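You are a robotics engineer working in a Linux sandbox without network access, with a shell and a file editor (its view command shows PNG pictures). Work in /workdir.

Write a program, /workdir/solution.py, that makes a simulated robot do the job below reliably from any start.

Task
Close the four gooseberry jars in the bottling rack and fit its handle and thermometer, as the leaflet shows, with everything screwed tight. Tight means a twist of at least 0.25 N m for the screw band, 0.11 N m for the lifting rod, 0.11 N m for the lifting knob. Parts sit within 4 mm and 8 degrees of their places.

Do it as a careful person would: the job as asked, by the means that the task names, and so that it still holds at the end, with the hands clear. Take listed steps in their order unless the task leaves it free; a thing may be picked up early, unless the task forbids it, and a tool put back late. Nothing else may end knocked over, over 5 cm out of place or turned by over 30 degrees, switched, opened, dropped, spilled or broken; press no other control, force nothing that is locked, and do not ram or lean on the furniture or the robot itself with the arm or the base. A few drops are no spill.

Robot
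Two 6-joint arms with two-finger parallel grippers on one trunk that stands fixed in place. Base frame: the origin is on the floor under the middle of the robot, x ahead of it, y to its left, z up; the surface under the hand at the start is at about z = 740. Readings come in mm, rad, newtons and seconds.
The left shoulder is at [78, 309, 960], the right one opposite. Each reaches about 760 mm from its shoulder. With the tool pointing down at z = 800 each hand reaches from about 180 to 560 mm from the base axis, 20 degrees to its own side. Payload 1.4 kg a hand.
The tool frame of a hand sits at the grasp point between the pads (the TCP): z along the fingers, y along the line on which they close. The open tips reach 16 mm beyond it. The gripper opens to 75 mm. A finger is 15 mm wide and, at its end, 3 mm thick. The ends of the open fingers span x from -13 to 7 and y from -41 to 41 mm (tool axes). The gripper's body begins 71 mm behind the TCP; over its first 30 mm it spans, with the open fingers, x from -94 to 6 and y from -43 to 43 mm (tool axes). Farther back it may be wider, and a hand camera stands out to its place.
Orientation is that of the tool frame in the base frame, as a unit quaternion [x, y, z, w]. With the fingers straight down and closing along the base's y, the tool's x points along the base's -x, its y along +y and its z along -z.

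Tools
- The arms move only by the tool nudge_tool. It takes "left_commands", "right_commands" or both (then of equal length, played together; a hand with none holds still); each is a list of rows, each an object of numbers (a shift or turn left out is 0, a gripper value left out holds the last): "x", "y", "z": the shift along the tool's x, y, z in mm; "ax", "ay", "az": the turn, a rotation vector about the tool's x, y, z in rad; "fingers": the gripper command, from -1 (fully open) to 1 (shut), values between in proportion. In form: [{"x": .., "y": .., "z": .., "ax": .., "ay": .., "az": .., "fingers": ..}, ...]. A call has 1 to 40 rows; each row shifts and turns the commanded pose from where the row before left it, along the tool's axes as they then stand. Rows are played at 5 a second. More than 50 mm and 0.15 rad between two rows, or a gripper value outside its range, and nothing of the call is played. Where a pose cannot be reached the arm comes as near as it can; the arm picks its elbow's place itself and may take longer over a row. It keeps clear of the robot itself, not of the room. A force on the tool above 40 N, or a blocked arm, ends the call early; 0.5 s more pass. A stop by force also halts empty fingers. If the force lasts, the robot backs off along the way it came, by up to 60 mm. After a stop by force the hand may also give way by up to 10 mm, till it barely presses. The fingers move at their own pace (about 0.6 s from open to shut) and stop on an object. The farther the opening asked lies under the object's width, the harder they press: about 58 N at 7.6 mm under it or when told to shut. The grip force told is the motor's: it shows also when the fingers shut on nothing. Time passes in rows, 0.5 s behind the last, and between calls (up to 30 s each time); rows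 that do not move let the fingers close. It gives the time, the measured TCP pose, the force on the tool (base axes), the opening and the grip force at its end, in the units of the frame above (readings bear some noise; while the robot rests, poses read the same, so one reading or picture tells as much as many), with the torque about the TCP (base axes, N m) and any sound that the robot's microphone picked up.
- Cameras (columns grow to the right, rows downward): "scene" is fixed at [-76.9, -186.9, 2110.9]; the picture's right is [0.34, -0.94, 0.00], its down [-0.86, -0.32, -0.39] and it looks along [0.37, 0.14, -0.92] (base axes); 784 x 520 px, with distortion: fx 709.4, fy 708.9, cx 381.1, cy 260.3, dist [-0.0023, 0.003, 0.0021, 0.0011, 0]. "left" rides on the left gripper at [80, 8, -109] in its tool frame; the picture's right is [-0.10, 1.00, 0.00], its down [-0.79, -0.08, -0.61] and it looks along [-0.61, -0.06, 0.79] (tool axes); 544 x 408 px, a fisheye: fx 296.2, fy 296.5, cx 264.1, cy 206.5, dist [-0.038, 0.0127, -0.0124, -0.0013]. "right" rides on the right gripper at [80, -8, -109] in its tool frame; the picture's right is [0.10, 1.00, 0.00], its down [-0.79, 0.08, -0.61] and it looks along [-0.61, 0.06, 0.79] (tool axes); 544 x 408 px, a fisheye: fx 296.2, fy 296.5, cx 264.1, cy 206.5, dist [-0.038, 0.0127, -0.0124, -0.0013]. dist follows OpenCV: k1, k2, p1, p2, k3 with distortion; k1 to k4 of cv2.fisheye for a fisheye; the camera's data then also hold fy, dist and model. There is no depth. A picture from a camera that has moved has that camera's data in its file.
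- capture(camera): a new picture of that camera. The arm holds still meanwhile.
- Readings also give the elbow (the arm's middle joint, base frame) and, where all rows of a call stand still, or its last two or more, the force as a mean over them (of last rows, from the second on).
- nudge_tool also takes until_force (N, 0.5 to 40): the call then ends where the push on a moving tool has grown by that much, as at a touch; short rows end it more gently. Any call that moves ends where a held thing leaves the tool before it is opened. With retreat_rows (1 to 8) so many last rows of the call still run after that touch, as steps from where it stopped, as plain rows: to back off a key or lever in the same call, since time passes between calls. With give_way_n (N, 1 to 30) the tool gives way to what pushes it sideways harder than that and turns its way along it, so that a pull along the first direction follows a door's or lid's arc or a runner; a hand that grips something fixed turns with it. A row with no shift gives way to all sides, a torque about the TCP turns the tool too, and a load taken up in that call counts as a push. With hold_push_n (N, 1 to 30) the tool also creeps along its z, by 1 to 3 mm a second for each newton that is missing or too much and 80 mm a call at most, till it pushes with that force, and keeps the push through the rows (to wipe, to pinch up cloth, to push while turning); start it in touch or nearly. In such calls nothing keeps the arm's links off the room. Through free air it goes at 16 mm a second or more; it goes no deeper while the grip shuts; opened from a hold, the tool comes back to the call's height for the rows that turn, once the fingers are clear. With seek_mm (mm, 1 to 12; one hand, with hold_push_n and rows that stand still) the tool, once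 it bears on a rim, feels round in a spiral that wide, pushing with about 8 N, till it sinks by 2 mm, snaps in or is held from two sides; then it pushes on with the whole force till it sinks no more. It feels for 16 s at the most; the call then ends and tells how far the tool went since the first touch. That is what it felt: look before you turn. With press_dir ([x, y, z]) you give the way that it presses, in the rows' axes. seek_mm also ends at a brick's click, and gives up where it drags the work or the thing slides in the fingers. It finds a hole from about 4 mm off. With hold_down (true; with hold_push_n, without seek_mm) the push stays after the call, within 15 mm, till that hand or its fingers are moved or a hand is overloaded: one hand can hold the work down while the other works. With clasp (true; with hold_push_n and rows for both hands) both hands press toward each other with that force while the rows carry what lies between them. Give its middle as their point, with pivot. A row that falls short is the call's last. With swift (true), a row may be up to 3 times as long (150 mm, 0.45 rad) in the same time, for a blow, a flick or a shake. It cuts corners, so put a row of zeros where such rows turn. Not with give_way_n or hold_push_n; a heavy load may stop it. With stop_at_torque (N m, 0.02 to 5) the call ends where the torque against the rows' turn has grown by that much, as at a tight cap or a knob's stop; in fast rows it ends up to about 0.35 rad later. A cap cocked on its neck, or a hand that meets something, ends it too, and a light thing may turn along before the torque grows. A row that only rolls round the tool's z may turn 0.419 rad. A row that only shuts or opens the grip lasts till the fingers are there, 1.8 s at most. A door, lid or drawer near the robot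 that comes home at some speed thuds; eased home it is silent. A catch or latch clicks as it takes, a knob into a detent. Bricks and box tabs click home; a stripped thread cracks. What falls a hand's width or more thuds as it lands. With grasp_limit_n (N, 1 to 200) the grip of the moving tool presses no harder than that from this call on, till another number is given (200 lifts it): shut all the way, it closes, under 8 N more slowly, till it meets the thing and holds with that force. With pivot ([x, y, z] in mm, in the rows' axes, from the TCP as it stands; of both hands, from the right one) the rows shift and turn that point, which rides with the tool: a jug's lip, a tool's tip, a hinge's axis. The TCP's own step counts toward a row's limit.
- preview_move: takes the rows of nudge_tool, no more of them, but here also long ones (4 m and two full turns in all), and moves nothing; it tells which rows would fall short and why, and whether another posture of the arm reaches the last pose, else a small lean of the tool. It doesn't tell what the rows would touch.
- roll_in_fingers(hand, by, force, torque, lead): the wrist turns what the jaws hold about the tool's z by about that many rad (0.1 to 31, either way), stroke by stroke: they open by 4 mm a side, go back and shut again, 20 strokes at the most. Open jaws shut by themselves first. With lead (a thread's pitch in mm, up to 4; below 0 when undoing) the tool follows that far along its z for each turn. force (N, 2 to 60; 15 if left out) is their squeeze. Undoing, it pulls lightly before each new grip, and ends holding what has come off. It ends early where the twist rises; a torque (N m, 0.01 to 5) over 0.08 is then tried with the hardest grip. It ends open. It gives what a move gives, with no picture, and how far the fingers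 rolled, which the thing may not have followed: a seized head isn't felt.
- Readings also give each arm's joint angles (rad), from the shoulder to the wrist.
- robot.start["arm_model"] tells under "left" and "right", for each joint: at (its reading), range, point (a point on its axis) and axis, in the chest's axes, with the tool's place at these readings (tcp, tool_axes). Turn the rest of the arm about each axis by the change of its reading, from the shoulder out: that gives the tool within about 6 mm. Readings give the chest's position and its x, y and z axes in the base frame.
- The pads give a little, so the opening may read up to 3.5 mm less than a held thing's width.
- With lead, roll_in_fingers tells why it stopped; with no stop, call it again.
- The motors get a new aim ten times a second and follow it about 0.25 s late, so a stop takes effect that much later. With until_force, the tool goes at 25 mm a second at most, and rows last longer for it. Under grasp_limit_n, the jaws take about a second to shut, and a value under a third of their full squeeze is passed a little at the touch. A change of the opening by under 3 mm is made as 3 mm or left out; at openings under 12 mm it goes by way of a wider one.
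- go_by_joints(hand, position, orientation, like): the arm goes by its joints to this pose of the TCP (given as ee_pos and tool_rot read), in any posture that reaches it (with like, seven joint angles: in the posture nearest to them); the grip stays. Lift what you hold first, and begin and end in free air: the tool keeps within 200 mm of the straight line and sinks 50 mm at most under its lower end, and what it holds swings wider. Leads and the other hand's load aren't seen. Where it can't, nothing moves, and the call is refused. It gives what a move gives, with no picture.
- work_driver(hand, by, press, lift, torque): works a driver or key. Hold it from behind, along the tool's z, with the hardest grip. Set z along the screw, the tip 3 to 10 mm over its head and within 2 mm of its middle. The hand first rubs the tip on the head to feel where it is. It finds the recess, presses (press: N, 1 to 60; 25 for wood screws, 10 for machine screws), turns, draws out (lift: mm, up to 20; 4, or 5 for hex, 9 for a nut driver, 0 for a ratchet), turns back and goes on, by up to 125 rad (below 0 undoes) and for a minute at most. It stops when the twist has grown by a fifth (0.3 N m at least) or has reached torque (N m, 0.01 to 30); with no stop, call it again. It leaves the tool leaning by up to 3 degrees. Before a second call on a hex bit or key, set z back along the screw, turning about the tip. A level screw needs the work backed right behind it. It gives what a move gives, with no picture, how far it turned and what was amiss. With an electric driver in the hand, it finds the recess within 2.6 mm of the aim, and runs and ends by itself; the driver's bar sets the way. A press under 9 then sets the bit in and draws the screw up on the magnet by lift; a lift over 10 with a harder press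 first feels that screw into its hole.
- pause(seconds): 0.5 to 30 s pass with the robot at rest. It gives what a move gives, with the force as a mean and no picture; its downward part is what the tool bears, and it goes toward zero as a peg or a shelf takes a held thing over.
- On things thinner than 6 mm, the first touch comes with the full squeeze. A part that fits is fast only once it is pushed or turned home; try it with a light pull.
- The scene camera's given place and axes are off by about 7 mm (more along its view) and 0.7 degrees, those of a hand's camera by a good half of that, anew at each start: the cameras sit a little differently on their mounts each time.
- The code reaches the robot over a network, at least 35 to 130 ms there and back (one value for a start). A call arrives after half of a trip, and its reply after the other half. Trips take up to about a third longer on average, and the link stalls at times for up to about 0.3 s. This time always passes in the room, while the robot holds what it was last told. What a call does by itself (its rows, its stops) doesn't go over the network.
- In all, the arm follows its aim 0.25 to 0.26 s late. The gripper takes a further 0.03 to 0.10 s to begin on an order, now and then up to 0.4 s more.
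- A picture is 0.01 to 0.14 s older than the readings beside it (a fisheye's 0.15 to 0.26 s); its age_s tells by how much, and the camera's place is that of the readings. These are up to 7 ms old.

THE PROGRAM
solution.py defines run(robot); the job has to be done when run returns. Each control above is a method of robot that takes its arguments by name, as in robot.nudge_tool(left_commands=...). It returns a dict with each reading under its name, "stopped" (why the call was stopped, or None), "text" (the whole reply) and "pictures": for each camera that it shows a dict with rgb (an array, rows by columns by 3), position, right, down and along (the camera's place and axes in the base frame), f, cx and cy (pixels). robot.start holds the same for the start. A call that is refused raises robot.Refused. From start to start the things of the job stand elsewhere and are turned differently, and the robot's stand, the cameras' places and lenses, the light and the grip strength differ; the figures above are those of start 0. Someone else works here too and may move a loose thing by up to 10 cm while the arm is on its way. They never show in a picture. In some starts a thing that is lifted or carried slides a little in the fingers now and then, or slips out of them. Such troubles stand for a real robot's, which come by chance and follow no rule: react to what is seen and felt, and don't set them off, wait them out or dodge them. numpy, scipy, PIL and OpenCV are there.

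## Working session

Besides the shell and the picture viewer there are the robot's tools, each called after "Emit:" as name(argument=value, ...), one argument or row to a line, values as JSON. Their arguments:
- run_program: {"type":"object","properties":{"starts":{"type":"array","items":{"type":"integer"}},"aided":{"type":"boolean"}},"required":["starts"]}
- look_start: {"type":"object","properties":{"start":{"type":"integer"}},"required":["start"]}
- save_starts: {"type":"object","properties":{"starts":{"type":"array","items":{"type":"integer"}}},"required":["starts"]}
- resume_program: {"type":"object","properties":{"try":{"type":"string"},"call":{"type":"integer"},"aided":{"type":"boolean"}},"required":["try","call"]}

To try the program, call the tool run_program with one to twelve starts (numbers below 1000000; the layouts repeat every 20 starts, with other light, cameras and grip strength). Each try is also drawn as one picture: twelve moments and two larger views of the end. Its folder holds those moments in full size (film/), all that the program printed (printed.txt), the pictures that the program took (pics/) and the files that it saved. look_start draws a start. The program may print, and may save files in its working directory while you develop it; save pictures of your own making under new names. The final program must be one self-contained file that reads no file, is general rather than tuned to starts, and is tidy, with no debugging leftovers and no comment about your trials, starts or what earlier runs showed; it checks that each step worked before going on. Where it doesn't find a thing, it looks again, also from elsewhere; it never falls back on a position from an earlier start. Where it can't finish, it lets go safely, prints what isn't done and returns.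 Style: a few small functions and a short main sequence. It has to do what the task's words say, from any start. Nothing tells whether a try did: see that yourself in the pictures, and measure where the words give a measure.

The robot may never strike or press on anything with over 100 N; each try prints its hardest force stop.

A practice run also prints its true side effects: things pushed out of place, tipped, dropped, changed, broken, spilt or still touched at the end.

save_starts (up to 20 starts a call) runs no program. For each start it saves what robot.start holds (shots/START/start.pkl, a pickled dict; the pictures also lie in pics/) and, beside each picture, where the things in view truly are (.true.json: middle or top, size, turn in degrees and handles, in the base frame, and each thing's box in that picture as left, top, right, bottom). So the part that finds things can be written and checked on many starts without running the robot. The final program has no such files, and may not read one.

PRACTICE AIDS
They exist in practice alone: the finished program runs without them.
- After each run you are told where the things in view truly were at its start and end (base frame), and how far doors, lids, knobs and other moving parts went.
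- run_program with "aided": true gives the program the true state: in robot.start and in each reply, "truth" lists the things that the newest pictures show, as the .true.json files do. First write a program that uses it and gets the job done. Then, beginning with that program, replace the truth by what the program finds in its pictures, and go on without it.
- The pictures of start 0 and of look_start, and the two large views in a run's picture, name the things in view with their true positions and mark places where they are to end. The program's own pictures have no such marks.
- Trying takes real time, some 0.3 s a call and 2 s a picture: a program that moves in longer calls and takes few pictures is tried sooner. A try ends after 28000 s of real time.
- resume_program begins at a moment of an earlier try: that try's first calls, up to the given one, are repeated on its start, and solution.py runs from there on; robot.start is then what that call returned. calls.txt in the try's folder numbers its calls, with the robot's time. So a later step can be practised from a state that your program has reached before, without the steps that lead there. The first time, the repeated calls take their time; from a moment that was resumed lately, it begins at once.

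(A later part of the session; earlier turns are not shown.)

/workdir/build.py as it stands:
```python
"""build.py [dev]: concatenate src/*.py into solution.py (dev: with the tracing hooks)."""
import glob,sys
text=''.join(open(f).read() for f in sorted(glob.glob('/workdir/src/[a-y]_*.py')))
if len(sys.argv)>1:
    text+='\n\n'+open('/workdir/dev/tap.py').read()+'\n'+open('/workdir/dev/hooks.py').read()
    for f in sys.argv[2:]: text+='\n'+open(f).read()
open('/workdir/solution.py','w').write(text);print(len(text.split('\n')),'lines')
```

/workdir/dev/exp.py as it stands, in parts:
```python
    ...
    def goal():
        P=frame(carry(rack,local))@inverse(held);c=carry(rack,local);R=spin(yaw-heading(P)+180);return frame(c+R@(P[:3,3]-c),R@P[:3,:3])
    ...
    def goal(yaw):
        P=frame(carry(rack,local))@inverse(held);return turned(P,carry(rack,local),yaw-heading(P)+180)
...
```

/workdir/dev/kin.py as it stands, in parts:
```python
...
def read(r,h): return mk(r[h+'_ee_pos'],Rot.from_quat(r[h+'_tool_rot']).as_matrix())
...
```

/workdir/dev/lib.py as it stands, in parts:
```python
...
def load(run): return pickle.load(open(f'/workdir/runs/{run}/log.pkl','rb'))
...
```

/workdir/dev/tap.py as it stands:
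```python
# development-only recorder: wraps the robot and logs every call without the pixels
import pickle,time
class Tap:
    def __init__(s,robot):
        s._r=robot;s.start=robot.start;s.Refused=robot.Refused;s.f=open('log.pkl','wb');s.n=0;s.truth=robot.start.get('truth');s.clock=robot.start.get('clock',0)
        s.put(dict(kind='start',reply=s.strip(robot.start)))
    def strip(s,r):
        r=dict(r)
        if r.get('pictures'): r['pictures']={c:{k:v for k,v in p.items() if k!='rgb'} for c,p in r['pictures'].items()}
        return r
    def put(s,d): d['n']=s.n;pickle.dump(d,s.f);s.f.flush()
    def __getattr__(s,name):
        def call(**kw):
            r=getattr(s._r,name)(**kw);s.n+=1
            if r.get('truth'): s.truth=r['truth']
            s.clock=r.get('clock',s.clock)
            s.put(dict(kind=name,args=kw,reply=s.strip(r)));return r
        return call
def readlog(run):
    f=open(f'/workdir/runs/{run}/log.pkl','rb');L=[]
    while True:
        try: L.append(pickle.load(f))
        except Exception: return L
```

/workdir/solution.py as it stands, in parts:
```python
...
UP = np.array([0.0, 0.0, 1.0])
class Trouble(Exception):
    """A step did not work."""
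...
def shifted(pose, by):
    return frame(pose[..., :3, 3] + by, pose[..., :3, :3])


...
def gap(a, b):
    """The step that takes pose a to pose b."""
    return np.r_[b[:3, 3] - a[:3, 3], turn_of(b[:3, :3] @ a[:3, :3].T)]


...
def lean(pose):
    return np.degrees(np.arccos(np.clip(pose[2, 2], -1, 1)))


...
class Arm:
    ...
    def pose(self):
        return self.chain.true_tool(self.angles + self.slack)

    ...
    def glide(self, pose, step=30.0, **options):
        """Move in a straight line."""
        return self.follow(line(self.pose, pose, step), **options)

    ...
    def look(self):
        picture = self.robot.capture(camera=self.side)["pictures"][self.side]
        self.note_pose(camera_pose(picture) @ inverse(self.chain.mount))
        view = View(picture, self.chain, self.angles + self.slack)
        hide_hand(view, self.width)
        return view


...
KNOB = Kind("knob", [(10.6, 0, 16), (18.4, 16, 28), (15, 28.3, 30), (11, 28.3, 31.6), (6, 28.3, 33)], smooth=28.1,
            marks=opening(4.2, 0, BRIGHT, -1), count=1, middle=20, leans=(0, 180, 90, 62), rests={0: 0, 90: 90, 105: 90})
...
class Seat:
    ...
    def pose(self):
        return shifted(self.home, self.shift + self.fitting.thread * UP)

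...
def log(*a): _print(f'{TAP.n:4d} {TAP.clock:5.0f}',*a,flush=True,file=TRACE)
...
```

```bash
cd /workdir && cat src/e_parts.py dev/hooks.py dev/rep.py; cat /tmp/rodtest.py
```

```text
# ---------------------------------------------------------------- the parts' shapes

ANY = np.zeros(3)
RED = np.array([1, -1, 0.0]) / 1.4


class Kind:
    """A part as a stack of cylinders (radius, bottom, top), with its tint against wood and other marked edges.

    Above the height smooth the stack stands for a rounded shape, of which only the silhouette shows.
    It may be found with any of its leans (degrees); rests tells at which leans it may be let go, and how it then settles.
    A slender part either stands upright or lies, and is easily knocked over."""

    def __init__(self, name, stack, **traits):
        self.name, self.stack = name, np.array(stack, float)
        self.tint, self.marks, self.smooth, self.rests, self.slender = ANY, None, np.inf, {0: 0}, False
        vars(self).update(traits, bulk=np.array(traits.get("bulk", stack), float))
        self.radius, self.length = self.bulk[:, 0].max(), self.bulk[-1, 2]
        self.hull = np.vstack([radius * compass(12) + z * UP for radius, *ends in self.bulk for z in ends])
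        self.size = len(self.outline(np.array([100, 0, 200])).points)

    def crosses(self, points, rays):
        """Whether rays from points run into the stack."""
        radius, bottom, top = self.stack.T[:, :, None]
        square, half = (rays[:, :2] ** 2).sum(1) + 1e-9, (points * rays)[:, :2].sum(1)
        root = half ** 2 - square * ((points[:, :2] ** 2).sum(1) - (radius - 0.1) ** 2)
        side = (-half + np.sqrt(np.maximum(root, 0)) * [[[-1]], [[1]]]) / square
        ends = (np.array([bottom + 0.1, top - 0.1]) - points[:, 2]) / (rays[:, 2] + 1e-9)
        return (np.minimum(side[1], ends.max(0)) > np.maximum(np.maximum(side[0], ends.min(0)), 0) + 1e-6).any(0)

    def outline(self, eye):
        """The edges that show from an eye (in the part's frame)."""
        rows = []
        for radius, bottom, top in self.stack:
            out = compass(int(radius * 1.6) + 8)
            rows += [np.hstack([radius * out + z * UP, np.cross(UP, out), out + up * UP]) for z, up in ((bottom, -1), (top, 1))]
            graze = np.arccos(min(radius / (np.hypot(*eye[:2]) + 1e-9), 1))
            for angle in np.arctan2(eye[1], eye[0]) + np.array([-graze, graze]):
                out = np.array([np.cos(angle), np.sin(angle), 0])
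                rows += [np.r_[radius * out + z * UP, UP, out] for z in np.arange(bottom + 2, top - 1, 4 / np.sin(graze + 0.01))]
        points, along, across = np.split(np.vstack(rows), 3, 1)
        sight = unit(eye - points)
        outer = ~self.crosses(points, -sight)
        edges = Edges(points, along, across, -self.tint * outer[:, None])
        edges = edges[~self.crosses(points, sight) & (outer | (points[:, 2] < self.smooth))]
        return edges + self.marks(eye) if self.marks else edges


def opening(radius, height, change, side=1):
    """Marks for a hole in a part's top (side 1) or bottom (side -1)."""
    edges = circle(height * UP, radius, change, int(radius * 1.6) + 8)
    return lambda eye: edges[:None if side * (eye[2] - height) > 15 else 0]


def flats(eye):
    """Marks for the jar's six sides."""
    edges = hexagon(0 * UP, 26, ANY) + hexagon(48 * UP, 26, ANY)
    edges = edges[facing(edges, eye) > 0]
    out = np.repeat(compass(6), 8, 0)
    corners = Edges(30 * out + np.tile(np.linspace(4, 44, 8), 6)[:, None] * UP, UP, np.cross(UP, out), ANY)
    return edges + corners[(unit(eye * [1, 1, 0]) * out).sum(1) > -0.45]


def neck(eye):
    """Marks for the jar's neck, and for its contents, which show through the glass only from the side."""
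    aside, steep = unit(np.cross(UP, eye)), unit(eye - 30 * UP)[2]
    lines = [(21.8, 55, 68, 4)] + [(22.2, 4, 40, 9)] * int(abs(steep) < 0.75)
    sides = [segment(radius * out + low * UP, radius * out + high * UP, out, ANY, count)
             for radius, low, high, count in lines for out in (aside, -aside)]
    base = circle(4 * UP, 22, ANY, 40)
    return sum(sides, circle(68.8 * UP, 21.6, ANY, 44) + base[(steep < 0.6) & ((eye[2] < 0) | (base.points[:, :2] @ eye[:2] > 0))])


JAR = Kind("jar", [(22, 47.6, 48), (12.8, 48, 61.1)], tint=-RED, marks=neck, bulk=[(28, 0, 48), (21.7, 48, 73)],
           count=4, middle=30, leans=(0, 14, 90, 110), rests={0: 0, 90: 90})
RING = Kind("ring", [(21.9, 0, 3.5)], tint=RED, marks=opening(16.7, 3.5, RED), count=4, middle=2, leans=(0, 25))
LID = Kind("lid", [(20.9, 7.3, 11.2), (11.6, 11.2, 20.8)], tint=-RED, bulk=[(12.5, 0, 7), (21.5, 7, 11), (12, 11, 22)],
           count=4, middle=12, leans=(0, 25))
BAND = Kind("band", [(25.5, 0, 19.5)], marks=opening(14.7, 20.5, BRIGHT), count=4, middle=15, leans=(0, 15))
THERMOMETER = Kind("thermometer", [(6.8, 47.5, 124.3), (8.1, 124.3, 141.4)], bulk=[(6.85, 0, 124.3), (8.1, 124.3, 141.4)],
                   count=1, middle=133, leans=(0,), rests={0: 0, 90: 90}, slender=True)
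ROD = Kind("rod", [(7.9, 0, 14.5), (6, 14.5, 87), (9.85, 87, 109), (3.7, 109, 120.8)], count=1, middle=112, leans=(0,),
           rests={0: 0, 90: 90}, slender=True)
KNOB = Kind("knob", [(10.6, 0, 16), (18.4, 16, 28), (15, 28.3, 30), (11, 28.3, 31.6), (6, 28.3, 33)], smooth=28.1,
            marks=opening(4.2, 0, BRIGHT, -1), count=1, middle=20, leans=(0, 180, 90, 62), rests={0: 0, 90: 90, 105: 90})
KINDS = (JAR, RING, LID, BAND, THERMOMETER, ROD, KNOB)

FLATS = Kind("flats", [(22, 3, 47.5)], marks=flats)
HOLDER = Kind("holder", [(17, 0, 31)], middle=15)
PUCK = Kind("puck", [(19.5, -12, 0), (16, 0, 4)], middle=0)
POCKET = Kind("pocket", [(33, 0, RIM)], middle=14)
TUBE = Kind("sleeve", [(10, 6, 50)], marks=opening(7, 50, BRIGHT), middle=50)
LEAFLET = Kind("leaflet", [(260, 0, 265)], middle=0)
STUD = Kind("stud", [(8, 6, 19.5), (3.7, 19.5, 33)], middle=33)
# ---- development tracing
import os,re,traceback,io
cv2.setNumThreads(1)
np.set_printoptions(precision=1,suppress=True,linewidth=200)
TAP=None;SCENE=None;LASTFIT=[]
START=int(re.search(r'start(\d+)',os.getcwd()).group(1)) if 'start' in os.getcwd() else -1
TRACE=open('trace.txt','w') if START>=0 else None
def log(*a): _print(f'{TAP.n:4d} {TAP.clock:5.0f}',*a,flush=True,file=TRACE)
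import builtins;_print=builtins.print
def print(*a): log('>>>',*a)
def dg(a,b): g=gap(a,b);return f'{g[:3]}{np.degrees(g[3:])}'
def hook(f):
    name=f.__name__.rstrip('_');orig=globals()[name];globals()[name]=lambda *a,**k:f(orig,*a,**k)
_look=Arm.look
def _look2(self):
    v=_look(self);v.n=TAP.n
    TAP.put(dict(kind='view',side=self.side,pose=v.pose,tool=v.tool,angles=v.angles,width=float(self.width),errors=self.chain.errors,mount=self.chain.true_mount(),tag=traceback.extract_stack()[-2].name))
    return v
Arm.look=_look2
_send=Arm.send
def _send2(self,rows,**o):
    r=_send(self,rows,**o);t=self.reply['text']
    extra=[l for l in t.split('\n') if 'sound' in l]
    if extra or not r and 'torque grew' not in t: log('   !',self.side,self.reply['stopped'],extra,[l[:150] for l in t.split('\n') if 'reach' in l],self.pose[:3,3])
    return r
Arm.send=_send2
def note(what,**k): TAP.put(dict(kind='note',what=what,**k))
def truth(kind,place):
    l=[t for t in TAP.truth or [] if kind.name in t['name'] and np.hypot(*(np.array(t['centre'][:2])-place[:2]))<30]
    return ' '.join(f"truth{t['centre']}{t['foot_top_z'][0]} y{t['yaw']} t{t['tilt']}" for t in l)
@hook
def fit_pose_(o,*a,**k):
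    f=o(*a,**k);LASTFIT.append(f);del LASTFIT[:-10];return f
@hook
def get_bearings_(o,s):
    o(s);log('rack',s.rack[:2,3],round(heading(s.rack),1),'cpu',round(time.process_time()),' '.join(f'{t.kind.name[:3]}({t.place[0]:.0f},{t.place[1]:.0f},{lean(t.pose):.0f})' for t in s.loose))
LASTMATCH=[]
@hook
def best_match_(o,V,*a):
    r=o(V,*a);LASTMATCH[:]=[[v.n for v in V],round(float(r[0]),2),r[1][:3,3],round(lean(r[1]))];return r
@hook
def take_stock_(o,s,V):
    n=len(s.loose);o(s,V)
    if n: log('STOCK',' '.join(f'{t.kind.name[:3]}({t.place[0]:.0f},{t.place[1]:.0f},{lean(t.pose):.0f})' for t in s.loose[n:]))
@hook
def put_down_(o,s,arm,end):
    t=arm.load;o(s,arm,end);log('  PUT DOWN',t.kind.name,t.place,f'lean {lean(t.pose):.0f}')
@hook
def inspect_(o,s,arm,t):
    p=t.place;n=TAP.n
    try: V=o(s,arm,t)
    except Trouble: note('inspect',part=t.kind.name,pose=t.pose,ok=False,views=LASTMATCH[0]);log('inspect FAIL',t.kind.name,p,LASTMATCH[1:],truth(t.kind,p));raise
    note('inspect',part=t.kind.name,pose=t.pose,ok=True,views=[v.n for v in V])
    log('inspect',t.kind.name,arm.side[0],t.pose[:3,3],f'lean {lean(t.pose):.1f} yaw {wrapped(heading(t.pose),60):.0f} moved',t.place-p,f'score {LASTMATCH[1]} elbow {V[0].angles[2]:.2f} {V[1].angles[2]:.2f}',truth(t.kind,t.place));return V
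@hook
def refine_(o,V,t,*a,**k):
    p=t.pose@frame(t.kind.middle*UP);r=o(V,t,*a,**k);note('refine',part=t.kind.name,pose=t.pose,views=[v.n for v in V],by=traceback.extract_stack()[-3].name,score=r)
    log('  refine',dg(p,t.pose@frame(t.kind.middle*UP)),f'score {r:.2f} share {LASTFIT[-1].share:.2f}',truth(t.kind,t.place));return r
@hook
def reach_for_(o,s,arm,t,hold,grasp,V):
    o(s,arm,t,hold,grasp,V);log('  at',arm.side[0],f'pitch {180-lean(grasp):.0f}',dg(t.pose@grasp,arm.pose),'F',arm.force)
@hook
def let_go_(o,arm,hold):
    if not arm.load: log('  let go w',arm.width)
    o(arm,hold)
@hook
def take_(o,s,leg,t,V):
    log('  leg',leg.arm.side[0],'hold',HOLDS[t.kind].index(leg.hold),f'cost {leg.cost:.1f} to',leg.end[:3,3]);o(s,leg,t,V)
@hook
def check_load_(o,arm,*a):
    P=frame(arm.hold.height*UP);h=arm.held
    try: v=o(arm,*a)
    except Trouble: log('  load lost w',arm.width);raise
    note('load',part=arm.load.kind.name,pose=arm.load.pose,views=[v.n],held=arm.held)
    log('  load w',arm.width,'pad',carry(arm.held,arm.hold.height*UP),dg(h@P,arm.held@P),f'share {LASTFIT[-1].share:.2f}',truth(arm.load.kind,arm.load.place));return v
@hook
def aim_at_(o,s,v,seat):
    o(s,v,seat);note('aim',part=seat.kind.name,pose=shifted(seat.base.pose,seat.shift),views=[v.n]);log('  aim',seat.pose[:3,3],seat.shift,f'share {LASTFIT[-1].share:.2f}')
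PLAIN=[]
@hook
def plainness_(o,V,k,p):
    r=o(V,k,p);PLAIN[:]=[r,p,V];return r
@hook
def check_seated_(o,arm,t,*a):
    try: o(arm,t,*a)
    finally: note('seated',part=t.kind.name,pose=PLAIN[1],views=[v.n for v in PLAIN[2]],score=PLAIN[0]);log(f'  seated {PLAIN[0]:.2f}',(PLAIN[1]-t.pose)[:3,3],truth(t.kind,t.place))
_grip=Arm.grip
def _grip2(self,*a,**k):
    _grip(self,*a,**k)
    if traceback.extract_stack()[-2].name=='centre_ring': log('  neck w',self.width)
Arm.grip=_grip2
@hook
def press_(o,arm,goal,h):
    m=gap(goal,arm.pose)[:3];r=o(arm,goal,h);log(f'   press {h:.0f} from',m,'to',gap(goal,arm.pose)[:3],'F',arm.force,'w',arm.width);return r
STROKES=[]
@hook
def stroke_(o,arm,poses,hold,tw):
    f=arm.follow;info=[]
    def follow(p,**k):
        z=arm.pose[2,3];r=f(p,**k)
        if 'stop_at_torque' in k: info.append(f'{arm.pose[2,3]-z:.1f}/{float(arm.torque[2]):.2f}')
        return r
    arm.follow=follow
    try: r=o(arm,poses,hold,tw)
    finally: del arm.follow
    STROKES.append(f"{r[0]:.0f}{'S' if r[1] else ''}:{info[0]}");return r
@hook
def tighten_(o,*a):
    del STROKES[:]
    try: return o(*a)
    finally: log('  strokes',' '.join(STROKES))
@hook
def widest_stroke_(o,*a):
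    r=o(*a);log('  stroke',r[0].side[0],f'pitch {180-lean(r[1][0]):.0f} n {len(r[1])}');return r
@hook
def rack_moved_(o,s,v):
    r=o(s,v);f=LASTFIT[-1];log('  rack',dg(s.rack,f.pose),f'share {f.share:.2f} count {f.count:.0f}');return r
@hook
def find_rack_(o,s,arm):
    p=s.rack;o(s,arm);log('  RACK found',dg(p,s.rack),[round(f.share,2) for f in LASTFIT[-4:]])
class Pick(pickle.Pickler):
    def persistent_id(s,x):
        if x is TAP: return 'tap'
        if isinstance(x,Kind): return 'kind:'+x.name
def state(s): return dict(rack=s.rack,spots=s.spots,flats=s.flats,loose=[(t.kind.name,t.pose) for t in s.loose],fixed=[(t.kind.name,t.pose) for t in s.fixed],arms={a.side:dict(errors=a.chain.errors,seat=a.chain.seat,sag=a.sag,way=a.way,slack=a.slack,aim=a.aim) for a in s.arms})
@hook
def install_(o,s,seats):
    seat=seats[0];note('state',part=seat.kind.name,**state(s));log('==',seat.kind.name,'cpu',round(time.process_time()))
    if seat.kind.name in SKIP.get(START,SKIP.get(None,())): return seats.pop(0)
    try: o(s,seats)
    except Trouble as e:
        log('FAILED',e);seats.pop(0)
        if not GO_ON: raise
SKIP={};GO_ON=False
@hook
def run_(o,robot):
    global TAP
    TAP=Tap(robot);o(TAP);log('end cpu',round(time.process_time()))
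def restore(robot,run,n):
    """scene as it was at the state note of an earlier try"""
    global TAP
    L=readlog(run);d=[d for d in L if d['kind']=='note' and d['what']=='state' and d['n']==n][0]
    class R:
        start=L[0]['reply'];Refused=robot.Refused
        def __getattr__(s,k): return getattr(robot,k)
    TAP=Tap(R());s=Scene(TAP);K={k.name:k for k in globals().values() if isinstance(k,Kind)}
    s.rack=d['rack'];s.spots=d['spots'];s.flats=d.get('flats',d['spots']);s.loose=[Thing(K[k],p) for k,p in d['loose']];s.fixed=[(Leaflet if k=='leaflet' else Thing)(K[k],p) for k,p in d['fixed']]
    r=TAP.pause(seconds=.5)
    for a in s.arms:
        e=d['arms'][a.side];a.note(r);a.chain.errors=e['errors'];a.chain.seat=e['seat'];a.sag,a.way,a.slack,a.aim=e['sag'],e['way'],e['slack'],e['aim']
    return s
"""rep.py NNN [max lines a start] : short digest of each trace"""
import sys,glob,re
M=int(sys.argv[2]) if len(sys.argv)>2 else 14
for d in sorted(glob.glob(f'/workdir/runs/{sys.argv[1]}_start*'),key=lambda d:int(d.split('start')[1])):
    L=open(d+'/trace.txt').read().split('\n');print('##',d.split('_')[-1],L[-2][:40] if len(L)>1 else '');k='';out=[];seen=set()
    for l in L:
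        m=re.search(r'== (\w+)',l)
        if m: k=m.group(1)
        if re.search(r'>>>|FAIL|STOCK|RACK|sound|!',l) or ('PUT DOWN' in l and k!='ring'):
            if l in seen: continue
            seen.add(l);out.append('  '+k[:4]+' '+re.sub(r'\s+',' ',l).replace('Trying again: ','').replace('; the commanded pose is now the measured one','').replace('[] ','')[:170])
    print('\n'.join(out[:M]+([f'  ...{len(out)-M} more'] if len(out)>M else [])))
# repeated rod insertion
_press=press
def press(arm,goal,h):
    r=_press(arm,goal,h);return r
_touch=touch
def touch(arm,goal,start):
    r=_touch(arm,goal,start);v=arm.look();note('touch',part=arm.load.kind.name,goal=goal,height=r,held=arm.held,views=[v.n]);log('  TOUCH',round(r,1));return r
def run(robot):
    global TAP
    TAP=Tap(robot);s=Scene(TAP);get_bearings(s)
    stud=[t for t in s.fixed if t.kind is STUD][0];rod=[t for t in s.loose if t.kind is ROD][0]
    lg=globals()['let_go']
    class In(Exception): pass
    def keep(arm,hold):
        if arm.load and in_rack(s.rack,arm.load.place): raise In()
        lg(arm,hold)
    globals()['let_go']=keep
    for k in range(4):
        seat=Seat(ROD,stud);note('state',part='rod',**state(s));log('== rod',k)
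        try:
            free_hands(s)
            bring(s,rod,seat)
        except In:
            arm=[a for a in s.arms if a.load][0];log('>>> IN');v=arm.look();note('in',part='rod',goal=seat.pose,held=arm.held,views=[v.n])
            arm.glide(shifted(arm.pose,25*UP),step=8,rest=1);rod.pose=arm.pose@arm.held
        except Trouble as e: log('>>>',e)
    free_hands(s)
```

```bash
cd /workdir && cat > /tmp/knobtest.py <<'EOF'
# repeated knob insertion, then the real thing
SKIP={None:('jar','ring','lid','band','thermometer')}
@hook
def wiggle_(o,arm,goal,h):
    m=gap(goal,arm.pose)[:3];r=o(arm,goal,h);log(f'   WIGGLE {h:.0f} from',m,'to',gap(goal,arm.pose)[:3],'F',arm.force,'w',arm.width);return r
@hook
def touch_(o,arm,goal,start):
    r=o(arm,goal,start);log('  TOUCH',round(r,1));return r
REP=[0]
@hook
def feel_home_(o,arm,goal,depth):
    o(arm,goal,depth);log('  FELT',arm.load.kind.name,round(arm.pose[2,3]-goal[2,3],1),f'pitch {180-lean(goal):.0f}')
    if arm.load.kind is KNOB and REP[0]<2:
        REP[0]+=1;arm.look()
        arm.glide(shifted(arm.pose,25*UP),step=8,rest=1)
        raise Trouble('again')
_fh=free_hands
_pi=put_in
def put_in(scene,arm,seat):
    while True:
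        try: return _pi(scene,arm,seat)
        except Trouble as t:
            if str(t)!='again': raise
EOF
python build.py dev /tmp/knobtest.py && python -c "import ast;ast.parse(open('solution.py').read())"
```

```text
2300 lines
```

Emit:
run_program(
  starts=[105,107,66,70,71,72,75,64,69,78],
)

```text
start 105: the program ran to its end; ended at 875 s after 435 calls; force stops 0; side effects: none; picture: runs/067_start105/film.png
truly, at the start (base frame, mm): bottling rack middle [461.0, -135.0, 765.0], turned -88.0 degrees; gooseberry jar middle [330.0, -337.0, 786.0], turned -82.0 degrees; rubber ring middle [335.0, 35.0, 764.0], turned -90.0 degrees; glass lid middle [512.0, 253.0, 751.0], turned 22.0 degrees; gooseberry jar middle [305.0, -124.0, 776.0], turned -68.0 degrees; rubber ring middle [410.0, 35.0, 764.0], turned -90.0 degrees; glass lid middle [410.0, 110.0, 761.0], turned -90.0 degrees; gooseberry jar middle [514.0, -294.0, 786.0], turned 71.0 degrees; rubber ring middle [485.0, 35.0, 764.0], turned -90.0 degrees; glass lid middle [485.0, 110.0, 761.0], turned -90.0 degrees; gooseberry jar middle [648.0, -309.0, 776.0], turned -10.0 degrees; rubber ring middle [560.0, 35.0, 764.0], turned -90.0 degrees; glass lid middle [603.0, -35.0, 751.0], turned -167.0 degrees; bottling thermometer middle [560.0, 185.0, 821.0], turned -90.0 degrees; screw band middle [329.0, -514.0, 750.0], turned 116.0 degrees; screw band middle [410.0, -433.0, 760.0], turned -90.0 degrees
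truly, at the end (base frame, mm): bottling rack middle [460.0, -135.0, 765.0], turned -88.0 degrees; gooseberry jar middle [330.0, -337.0, 786.0], turned -82.0 degrees; rubber ring middle [335.0, 35.0, 764.0], turned -90.0 degrees; glass lid middle [512.0, 253.0, 751.0], turned 22.0 degrees; gooseberry jar middle [305.0, -124.0, 776.0], turned -68.0 degrees; rubber ring middle [410.0, 35.0, 764.0], turned -90.0 degrees; glass lid middle [410.0, 110.0, 761.0], turned -90.0 degrees; gooseberry jar middle [514.0, -294.0, 786.0], turned 71.0 degrees; rubber ring middle [485.0, 35.0, 764.0], turned -90.0 degrees; glass lid middle [485.0, 110.0, 761.0], turned -90.0 degrees; gooseberry jar middle [648.0, -309.0, 776.0], turned -10.0 degrees; rubber ring middle [560.0, 35.0, 764.0], turned -90.0 degrees; glass lid middle [603.0, -35.0, 751.0], turned -167.0 degrees; bottling thermometer middle [559.0, 185.0, 821.0], turned -90.0 degrees; screw band middle [329.0, -514.0, 750.0], turned 116.0 degrees; screw band middle [410.0, -433.0, 760.0], turned -90.0 degrees

start 107: the program ran to its end; ended at 823 s after 450 calls; force stops 0; side effects: none; picture: runs/067_start107/film.png
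truly, at the start (base frame, mm): bottling rack middle [509.0, 61.0, 765.0], turned -86.0 degrees; gooseberry jar middle [380.0, -137.0, 786.0], turned -82.0 degrees; rubber ring middle [385.0, 235.0, 764.0], turned -90.0 degrees; glass lid middle [652.0, 317.0, 761.0], turned -133.0 degrees; gooseberry jar middle [510.0, -36.0, 773.0], turned -1.0 degrees; rubber ring middle [460.0, 235.0, 764.0], turned -90.0 degrees; glass lid middle [460.0, 310.0, 761.0], turned -90.0 degrees; gooseberry jar middle [716.0, -142.0, 776.0], turned 46.0 degrees; rubber ring middle [535.0, 235.0, 764.0], turned -90.0 degrees; glass lid middle [535.0, 310.0, 761.0], turned -90.0 degrees; gooseberry jar middle [620.0, -137.0, 786.0], turned -90.0 degrees; rubber ring middle [610.0, 235.0, 764.0], turned -90.0 degrees; glass lid middle [671.0, 459.0, 751.0], turned 66.0 degrees; bottling thermometer middle [610.0, 385.0, 821.0], turned -90.0 degrees; screw band middle [359.0, -11.0, 750.0], turned 42.0 degrees; screw band middle [460.0, -233.0, 760.0], turned -90.0 degrees
truly, at the end (base frame, mm): bottling rack middle [508.0, 61.0, 765.0], turned -85.0 degrees; gooseberry jar middle [380.0, -137.0, 786.0], turned -82.0 degrees; rubber ring middle [385.0, 235.0, 764.0], turned -90.0 degrees; glass lid middle [652.0, 317.0, 761.0], turned -133.0 degrees; gooseberry jar middle [510.0, -37.0, 773.0], turned 0.0 degrees; rubber ring middle [460.0, 235.0, 764.0], turned -90.0 degrees; glass lid middle [460.0, 310.0, 761.0], turned -90.0 degrees; gooseberry jar middle [716.0, -142.0, 776.0], turned 46.0 degrees; rubber ring middle [535.0, 235.0, 764.0], turned -90.0 degrees; glass lid middle [535.0, 310.0, 761.0], turned -90.0 degrees; gooseberry jar middle [620.0, -137.0, 786.0], turned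 -90.0 degrees; rubber ring middle [610.0, 235.0, 764.0], turned -90.0 degrees; glass lid middle [671.0, 459.0, 751.0], turned 66.0 degrees; bottling thermometer middle [610.0, 385.0, 821.0], turned -90.0 degrees; screw band middle [359.0, -11.0, 750.0], turned 42.0 degrees; screw band middle [460.0, -233.0, 760.0], turned -90.0 degrees

start 66: the program ran to its end; ended at 917 s after 438 calls; force stops 0; side effects: none; picture: runs/067_start66/film.png
truly, at the start (base frame, mm): bottling rack middle [476.0, 139.0, 765.0], turned -97.0 degrees; gooseberry jar middle [304.0, 224.0, 776.0], turned -103.0 degrees; rubber ring middle [335.0, 335.0, 764.0], turned -90.0 degrees; glass lid middle [350.0, 477.0, 761.0], turned 23.0 degrees; gooseberry jar middle [380.0, -225.0, 776.0], turned -105.0 degrees; rubber ring middle [410.0, 335.0, 764.0], turned -90.0 degrees; glass lid middle [410.0, 410.0, 761.0], turned -90.0 degrees; gooseberry jar middle [514.0, -20.0, 786.0], turned -34.0 degrees; rubber ring middle [485.0, 335.0, 764.0], turned -90.0 degrees; glass lid middle [485.0, 410.0, 761.0], turned -90.0 degrees; gooseberry jar middle [580.0, -223.0, 776.0], turned -125.0 degrees; rubber ring middle [560.0, 335.0, 764.0], turned -90.0 degrees; glass lid middle [489.0, 525.0, 761.0], turned 140.0 degrees; bottling thermometer middle [560.0, 485.0, 821.0], turned -90.0 degrees; screw band middle [330.0, -133.0, 760.0], turned -90.0 degrees; screw band middle [410.0, -133.0, 760.0], turned -90.0 degrees
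truly, at the end (base frame, mm): bottling rack middle [476.0, 140.0, 765.0], turned -97.0 degrees; gooseberry jar middle [304.0, 224.0, 776.0], turned -103.0 degrees; rubber ring middle [335.0, 335.0, 764.0], turned -90.0 degrees; glass lid middle [350.0, 477.0, 761.0], turned 23.0 degrees; gooseberry jar middle [380.0, -225.0, 776.0], turned -105.0 degrees; rubber ring middle [410.0, 335.0, 764.0], turned -90.0 degrees; glass lid middle [410.0, 410.0, 761.0], turned -90.0 degrees; gooseberry jar middle [514.0, -20.0, 786.0], turned -34.0 degrees; rubber ring middle [485.0, 335.0, 764.0], turned -90.0 degrees; glass lid middle [485.0, 410.0, 761.0], turned -90.0 degrees; gooseberry jar middle [580.0, -223.0, 776.0], turned -125.0 degrees; rubber ring middle [560.0, 335.0, 764.0], turned -90.0 degrees; glass lid middle [489.0, 525.0, 761.0], turned 140.0 degrees; bottling thermometer middle [560.0, 485.0, 821.0], turned -90.0 degrees; screw band middle [330.0, -133.0, 760.0], turned -90.0 degrees; screw band middle [410.0, -133.0, 760.0], turned -90.0 degrees

start 70: the program ran to its end; ended at 1019 s after 521 calls; force stops 0; side effects: none; picture: runs/067_start70/film.png
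truly, at the start (base frame, mm): bottling rack middle [448.0, -35.0, 765.0], turned -93.0 degrees; gooseberry jar middle [310.0, -426.0, 776.0], turned 86.0 degrees; rubber ring middle [335.0, 135.0, 764.0], turned -90.0 degrees; glass lid middle [605.0, 44.0, 751.0], turned -141.0 degrees; gooseberry jar middle [607.0, -75.0, 776.0], turned 99.0 degrees; rubber ring middle [410.0, 135.0, 764.0], turned -90.0 degrees; glass lid middle [410.0, 210.0, 761.0], turned -90.0 degrees; gooseberry jar middle [490.0, -237.0, 786.0], turned -70.0 degrees; rubber ring middle [485.0, 135.0, 764.0], turned -90.0 degrees; glass lid middle [485.0, 210.0, 761.0], turned -90.0 degrees; gooseberry jar middle [618.0, -181.0, 782.0], turned 113.0 degrees; rubber ring middle [560.0, 135.0, 764.0], turned -90.0 degrees; glass lid middle [620.0, 347.0, 751.0], turned 117.0 degrees; bottling thermometer middle [560.0, 285.0, 821.0], turned -90.0 degrees; screw band middle [397.0, -206.0, 760.0], turned -24.0 degrees; screw band middle [410.0, -333.0, 760.0], turned -90.0 degrees
truly, at the end (base frame, mm): bottling rack middle [448.0, -35.0, 765.0], turned -93.0 degrees; gooseberry jar middle [310.0, -426.0, 776.0], turned 86.0 degrees; rubber ring middle [335.0, 135.0, 764.0], turned -90.0 degrees; glass lid middle [605.0, 44.0, 751.0], turned -141.0 degrees; gooseberry jar middle [607.0, -75.0, 776.0], turned 99.0 degrees; rubber ring middle [410.0, 135.0, 764.0], turned -90.0 degrees; glass lid middle [410.0, 210.0, 761.0], turned -90.0 degrees; gooseberry jar middle [490.0, -237.0, 786.0], turned -70.0 degrees; rubber ring middle [485.0, 135.0, 764.0], turned -90.0 degrees; glass lid middle [485.0, 210.0, 761.0], turned -90.0 degrees; gooseberry jar middle [618.0, -181.0, 782.0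], turned 113.0 degrees; rubber ring middle [560.0, 135.0, 764.0], turned -90.0 degrees; glass lid middle [620.0, 347.0, 751.0], turned 117.0 degrees; bottling thermometer middle [560.0, 285.0, 821.0], turned -90.0 degrees; screw band middle [397.0, -206.0, 760.0], turned -24.0 degrees; screw band middle [410.0, -333.0, 760.0], turned -90.0 degrees

start 71: the program ran to its end; ended at 1059 s after 567 calls; force stops 0; side effects: none; picture: runs/067_start71/film.png
truly, at the start (base frame, mm): bottling rack middle [516.0, -75.0, 765.0], turned -84.0 degrees; gooseberry jar middle [664.0, -138.0, 776.0], turned 0.0 degrees; rubber ring middle [391.0, 108.0, 764.0], turned -84.0 degrees; glass lid middle [395.0, 329.0, 751.0], turned -74.0 degrees; gooseberry jar middle [349.0, -415.0, 786.0], turned 10.0 degrees; rubber ring middle [466.0, 117.0, 764.0], turned -84.0 degrees; glass lid middle [457.0, 191.0, 761.0], turned -84.0 degrees; gooseberry jar middle [391.0, -284.0, 786.0], turned 24.0 degrees; rubber ring middle [540.0, 125.0, 764.0], turned -84.0 degrees; glass lid middle [532.0, 200.0, 761.0], turned -84.0 degrees; gooseberry jar middle [353.0, -164.0, 776.0], turned -18.0 degrees; rubber ring middle [615.0, 134.0, 764.0], turned -84.0 degrees; glass lid middle [339.0, 221.0, 761.0], turned -84.0 degrees; bottling thermometer middle [598.0, 283.0, 821.0], turned -84.0 degrees; screw band middle [639.0, -458.0, 750.0], turned 16.0 degrees; screw band middle [457.0, -397.0, 760.0], turned -85.0 degrees
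truly, at the end (base frame, mm): bottling rack middle [512.0, -72.0, 765.0], turned -85.0 degrees; gooseberry jar middle [664.0, -138.0, 776.0], turned 0.0 degrees; rubber ring middle [391.0, 109.0, 764.0], turned -84.0 degrees; glass lid middle [396.0, 329.0, 751.0], turned -73.0 degrees; gooseberry jar middle [349.0, -415.0, 786.0], turned 10.0 degrees; rubber ring middle [466.0, 117.0, 764.0], turned -84.0 degrees; glass lid middle [457.0, 192.0, 761.0], turned -84.0 degrees; gooseberry jar middle [391.0, -284.0, 786.0], turned 24.0 degrees; rubber ring middle [540.0, 125.0, 764.0], turned -84.0 degrees; glass lid middle [532.0, 200.0, 761.0], turned -84.0 degrees; gooseberry jar middle [353.0, -164.0, 776.0], turned -18.0 degrees; rubber ring middle [615.0, 134.0, 764.0], turned -84.0 degrees; glass lid middle [310.0, 188.0, 751.0], turned 120.0 degrees; bottling thermometer middle [598.0, 283.0, 821.0], turned -84.0 degrees; screw band middle [639.0, -458.0, 750.0], turned 16.0 degrees; screw band middle [457.0, -397.0, 760.0], turned -85.0 degrees

start 72: the program ran to its end; ended at 916 s after 445 calls; force stops 0; side effects: none; picture: runs/067_start72/film.png
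truly, at the start (base frame, mm): bottling rack middle [424.0, -96.0, 765.0], turned -89.0 degrees; gooseberry jar middle [249.0, -369.0, 786.0], turned 12.0 degrees; rubber ring middle [282.0, 134.0, 764.0], turned -94.0 degrees; glass lid middle [275.0, 256.0, 761.0], turned 145.0 degrees; gooseberry jar middle [247.0, -203.0, 781.0], turned 97.0 degrees; rubber ring middle [357.0, 129.0, 764.0], turned -94.0 degrees; glass lid middle [362.0, 204.0, 761.0], turned -94.0 degrees; gooseberry jar middle [326.0, -276.0, 786.0], turned 9.0 degrees; rubber ring middle [432.0, 124.0, 764.0], turned -94.0 degrees; glass lid middle [437.0, 199.0, 761.0], turned -94.0 degrees; gooseberry jar middle [571.0, -312.0, 782.0], turned 2.0 degrees; rubber ring middle [507.0, 119.0, 764.0], turned -94.0 degrees; glass lid middle [438.0, 293.0, 761.0], turned 151.0 degrees; bottling thermometer middle [517.0, 268.0, 821.0], turned -94.0 degrees; screw band middle [272.0, -129.0, 750.0], turned 27.0 degrees; screw band middle [354.0, -377.0, 760.0], turned -93.0 degrees
truly, at the end (base frame, mm): bottling rack middle [423.0, -95.0, 765.0], turned -89.0 degrees; gooseberry jar middle [249.0, -369.0, 786.0], turned 12.0 degrees; rubber ring middle [282.0, 134.0, 764.0], turned -94.0 degrees; glass lid middle [275.0, 256.0, 761.0], turned 145.0 degrees; gooseberry jar middle [247.0, -203.0, 781.0], turned 97.0 degrees; rubber ring middle [357.0, 129.0, 764.0], turned -94.0 degrees; glass lid middle [362.0, 204.0, 761.0], turned -94.0 degrees; gooseberry jar middle [326.0, -276.0, 786.0], turned 9.0 degrees; rubber ring middle [432.0, 124.0, 764.0], turned -94.0 degrees; glass lid middle [437.0, 199.0, 761.0], turned -94.0 degrees; gooseberry jar middle [571.0, -312.0, 782.0], turned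 2.0 degrees; rubber ring middle [507.0, 119.0, 764.0], turned -94.0 degrees; glass lid middle [438.0, 293.0, 761.0], turned 151.0 degrees; bottling thermometer middle [517.0, 268.0, 821.0], turned -94.0 degrees; screw band middle [272.0, -129.0, 750.0], turned 27.0 degrees; screw band middle [354.0, -377.0, 760.0], turned -93.0 degrees

start 75: the program ran to its end; ended at 866 s after 411 calls; force stops 0; side effects: none; picture: runs/067_start75/film.png
truly, at the start (base frame, mm): bottling rack middle [519.0, 62.0, 765.0], turned -101.0 degrees; gooseberry jar middle [451.0, -124.0, 786.0], turned -41.0 degrees; rubber ring middle [384.0, 254.0, 764.0], turned -87.0 degrees; glass lid middle [394.0, 378.0, 761.0], turned -4.0 degrees; gooseberry jar middle [558.0, -155.0, 786.0], turned 107.0 degrees; rubber ring middle [459.0, 258.0, 764.0], turned -87.0 degrees; glass lid middle [455.0, 333.0, 761.0], turned -87.0 degrees; gooseberry jar middle [646.0, -73.0, 783.0], turned 177.0 degrees; rubber ring middle [534.0, 262.0, 764.0], turned -87.0 degrees; glass lid middle [530.0, 337.0, 761.0], turned -87.0 degrees; gooseberry jar middle [549.0, -314.0, 776.0], turned 133.0 degrees; rubber ring middle [609.0, 265.0, 764.0], turned -87.0 degrees; glass lid middle [662.0, 363.0, 752.0], turned -76.0 degrees; bottling thermometer middle [602.0, 415.0, 821.0], turned -87.0 degrees; screw band middle [360.0, -308.0, 756.0], turned 165.0 degrees; screw band middle [463.0, -239.0, 760.0], turned -86.0 degrees
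truly, at the end (base frame, mm): bottling rack middle [516.0, 63.0, 765.0], turned -101.0 degrees; gooseberry jar middle [451.0, -124.0, 786.0], turned -41.0 degrees; rubber ring middle [384.0, 254.0, 764.0], turned -87.0 degrees; glass lid middle [394.0, 378.0, 761.0], turned -4.0 degrees; gooseberry jar middle [558.0, -155.0, 786.0], turned 107.0 degrees; rubber ring middle [459.0, 258.0, 764.0], turned -87.0 degrees; glass lid middle [455.0, 333.0, 761.0], turned -87.0 degrees; gooseberry jar middle [646.0, -73.0, 783.0], turned 177.0 degrees; rubber ring middle [534.0, 262.0, 764.0], turned -87.0 degrees; glass lid middle [530.0, 336.0, 761.0], turned -87.0 degrees; gooseberry jar middle [549.0, -314.0, 776.0], turned 133.0 degrees; rubber ring middle [609.0, 265.0, 764.0], turned -87.0 degrees; glass lid middle [662.0, 363.0, 752.0], turned -76.0 degrees; bottling thermometer middle [602.0, 415.0, 821.0], turned -87.0 degrees; screw band middle [360.0, -308.0, 756.0], turned 165.0 degrees; screw band middle [463.0, -239.0, 760.0], turned -86.0 degrees

start 64: the program ran to its end; ended at 748 s after 347 calls; force stops 0; side effects: none; picture: runs/067_start64/film.png
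truly, at the start (base frame, mm): bottling rack middle [410.0, 50.0, 765.0], turned -90.0 degrees; gooseberry jar middle [439.0, -321.0, 776.0], turned -50.0 degrees; rubber ring middle [285.0, 235.0, 764.0], turned -90.0 degrees; glass lid middle [255.0, 94.0, 751.0], turned 39.0 degrees; gooseberry jar middle [616.0, -123.0, 776.0], turned -180.0 degrees; rubber ring middle [360.0, 235.0, 764.0], turned -90.0 degrees; glass lid middle [360.0, 310.0, 761.0], turned -90.0 degrees; gooseberry jar middle [316.0, -339.0, 776.0], turned -113.0 degrees; rubber ring middle [435.0, 235.0, 764.0], turned -90.0 degrees; glass lid middle [435.0, 310.0, 761.0], turned -90.0 degrees; gooseberry jar middle [552.0, 40.0, 776.0], turned -106.0 degrees; rubber ring middle [510.0, 235.0, 764.0], turned -90.0 degrees; glass lid middle [546.0, 456.0, 751.0], turned 119.0 degrees; bottling thermometer middle [510.0, 385.0, 821.0], turned -90.0 degrees; screw band middle [263.0, -27.0, 750.0], turned -57.0 degrees; screw band middle [355.0, -251.0, 760.0], turned -83.0 degrees
truly, at the end (base frame, mm): bottling rack middle [413.0, 53.0, 765.0], turned -93.0 degrees; gooseberry jar middle [439.0, -321.0, 776.0], turned -50.0 degrees; rubber ring middle [285.0, 235.0, 764.0], turned -90.0 degrees; glass lid middle [255.0, 94.0, 751.0], turned 39.0 degrees; gooseberry jar middle [616.0, -123.0, 776.0], turned -180.0 degrees; rubber ring middle [360.0, 235.0, 764.0], turned -90.0 degrees; glass lid middle [360.0, 310.0, 761.0], turned -90.0 degrees; gooseberry jar middle [316.0, -339.0, 776.0], turned -113.0 degrees; rubber ring middle [435.0, 235.0, 764.0], turned -90.0 degrees; gooseberry jar middle [552.0, 40.0, 776.0], turned -106.0 degrees; rubber ring middle [510.0, 235.0, 764.0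], turned -90.0 degrees; bottling thermometer middle [510.0, 385.0, 821.0], turned -90.0 degrees; screw band middle [263.0, -27.0, 750.0], turned -57.0 degrees; screw band middle [355.0, -251.0, 760.0], turned -83.0 degrees; screw band middle [434.0, -241.0, 760.0], turned -83.0 degrees; screw band middle [513.0, -231.0, 760.0], turned -83.0 degrees

start 69: the program ran to its end; ended at 731 s after 366 calls; force stops 0; side effects: none; picture: runs/067_start69/film.png
truly, at the start (base frame, mm): bottling rack middle [440.0, 59.0, 765.0], turned -103.0 degrees; gooseberry jar middle [494.0, -106.0, 786.0], turned 134.0 degrees; rubber ring middle [335.0, 235.0, 764.0], turned -90.0 degrees; glass lid middle [313.0, 443.0, 755.0], turned -100.0 degrees; gooseberry jar middle [605.0, -59.0, 776.0], turned -102.0 degrees; rubber ring middle [410.0, 235.0, 764.0], turned -90.0 degrees; glass lid middle [410.0, 310.0, 761.0], turned -90.0 degrees; gooseberry jar middle [624.0, -149.0, 782.0], turned -136.0 degrees; rubber ring middle [485.0, 235.0, 764.0], turned -90.0 degrees; glass lid middle [485.0, 310.0, 761.0], turned -90.0 degrees; gooseberry jar middle [499.0, -314.0, 780.0], turned 121.0 degrees; rubber ring middle [560.0, 235.0, 764.0], turned -90.0 degrees; glass lid middle [544.0, 481.0, 751.0], turned 104.0 degrees; bottling thermometer middle [560.0, 385.0, 821.0], turned -90.0 degrees; screw band middle [315.0, -247.0, 760.0], turned 148.0 degrees; screw band middle [410.0, -233.0, 760.0], turned -90.0 degrees
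truly, at the end (base frame, mm): bottling rack middle [438.0, 61.0, 765.0], turned -102.0 degrees; gooseberry jar middle [494.0, -106.0, 786.0], turned 134.0 degrees; rubber ring middle [335.0, 235.0, 764.0], turned -90.0 degrees; glass lid middle [313.0, 443.0, 755.0], turned -100.0 degrees; gooseberry jar middle [605.0, -59.0, 776.0], turned -102.0 degrees; rubber ring middle [410.0, 235.0, 764.0], turned -90.0 degrees; glass lid middle [410.0, 310.0, 761.0], turned -90.0 degrees; gooseberry jar middle [624.0, -149.0, 782.0], turned -136.0 degrees; rubber ring middle [485.0, 235.0, 764.0], turned -90.0 degrees; glass lid middle [485.0, 310.0, 761.0], turned -90.0 degrees; gooseberry jar middle [499.0, -314.0, 780.0], turned 121.0 degrees; rubber ring middle [560.0, 235.0, 764.0], turned -90.0 degrees; glass lid middle [544.0, 481.0, 751.0], turned 104.0 degrees; bottling thermometer middle [560.0, 385.0, 821.0], turned -90.0 degrees; screw band middle [315.0, -247.0, 760.0], turned 148.0 degrees; screw band middle [410.0, -233.0, 760.0], turned -90.0 degrees

start 78: the program ran to its end; ended at 775 s after 420 calls; force stops 0; side effects: none; picture: runs/067_start78/film.png
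truly, at the start (base frame, mm): bottling rack middle [467.0, -28.0, 765.0], turned -88.0 degrees; gooseberry jar middle [308.0, -170.0, 781.0], turned 126.0 degrees; rubber ring middle [335.0, 135.0, 764.0], turned -90.0 degrees; glass lid middle [329.0, 376.0, 751.0], turned 54.0 degrees; gooseberry jar middle [449.0, -213.0, 786.0], turned 1.0 degrees; rubber ring middle [410.0, 135.0, 764.0], turned -90.0 degrees; glass lid middle [410.0, 210.0, 761.0], turned -90.0 degrees; gooseberry jar middle [621.0, -414.0, 776.0], turned 101.0 degrees; rubber ring middle [485.0, 135.0, 764.0], turned -90.0 degrees; glass lid middle [485.0, 210.0, 761.0], turned -90.0 degrees; gooseberry jar middle [627.0, -257.0, 782.0], turned 138.0 degrees; rubber ring middle [560.0, 135.0, 764.0], turned -90.0 degrees; glass lid middle [604.0, 34.0, 751.0], turned -110.0 degrees; bottling thermometer middle [560.0, 285.0, 821.0], turned -90.0 degrees; screw band middle [299.0, -315.0, 760.0], turned -4.0 degrees; screw band middle [410.0, -342.0, 760.0], turned -89.0 degrees
truly, at the end (base frame, mm): bottling rack middle [466.0, -27.0, 765.0], turned -88.0 degrees; gooseberry jar middle [308.0, -170.0, 781.0], turned 126.0 degrees; rubber ring middle [335.0, 135.0, 764.0], turned -90.0 degrees; glass lid middle [329.0, 376.0, 751.0], turned 54.0 degrees; gooseberry jar middle [449.0, -213.0, 786.0], turned 1.0 degrees; rubber ring middle [410.0, 135.0, 764.0], turned -90.0 degrees; glass lid middle [410.0, 210.0, 761.0], turned -90.0 degrees; gooseberry jar middle [621.0, -414.0, 776.0], turned 101.0 degrees; rubber ring middle [485.0, 135.0, 764.0], turned -90.0 degrees; glass lid middle [485.0, 210.0, 761.0], turned -90.0 degrees; gooseberry jar middle [627.0, -257.0, 782.0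], turned 138.0 degrees; rubber ring middle [560.0, 135.0, 764.0], turned -90.0 degrees; glass lid middle [604.0, 34.0, 751.0], turned -110.0 degrees; bottling thermometer middle [560.0, 285.0, 821.0], turned -90.0 degrees; screw band middle [299.0, -315.0, 760.0], turned -4.0 degrees; screw band middle [410.0, -342.0, 760.0], turned -89.0 degrees
```

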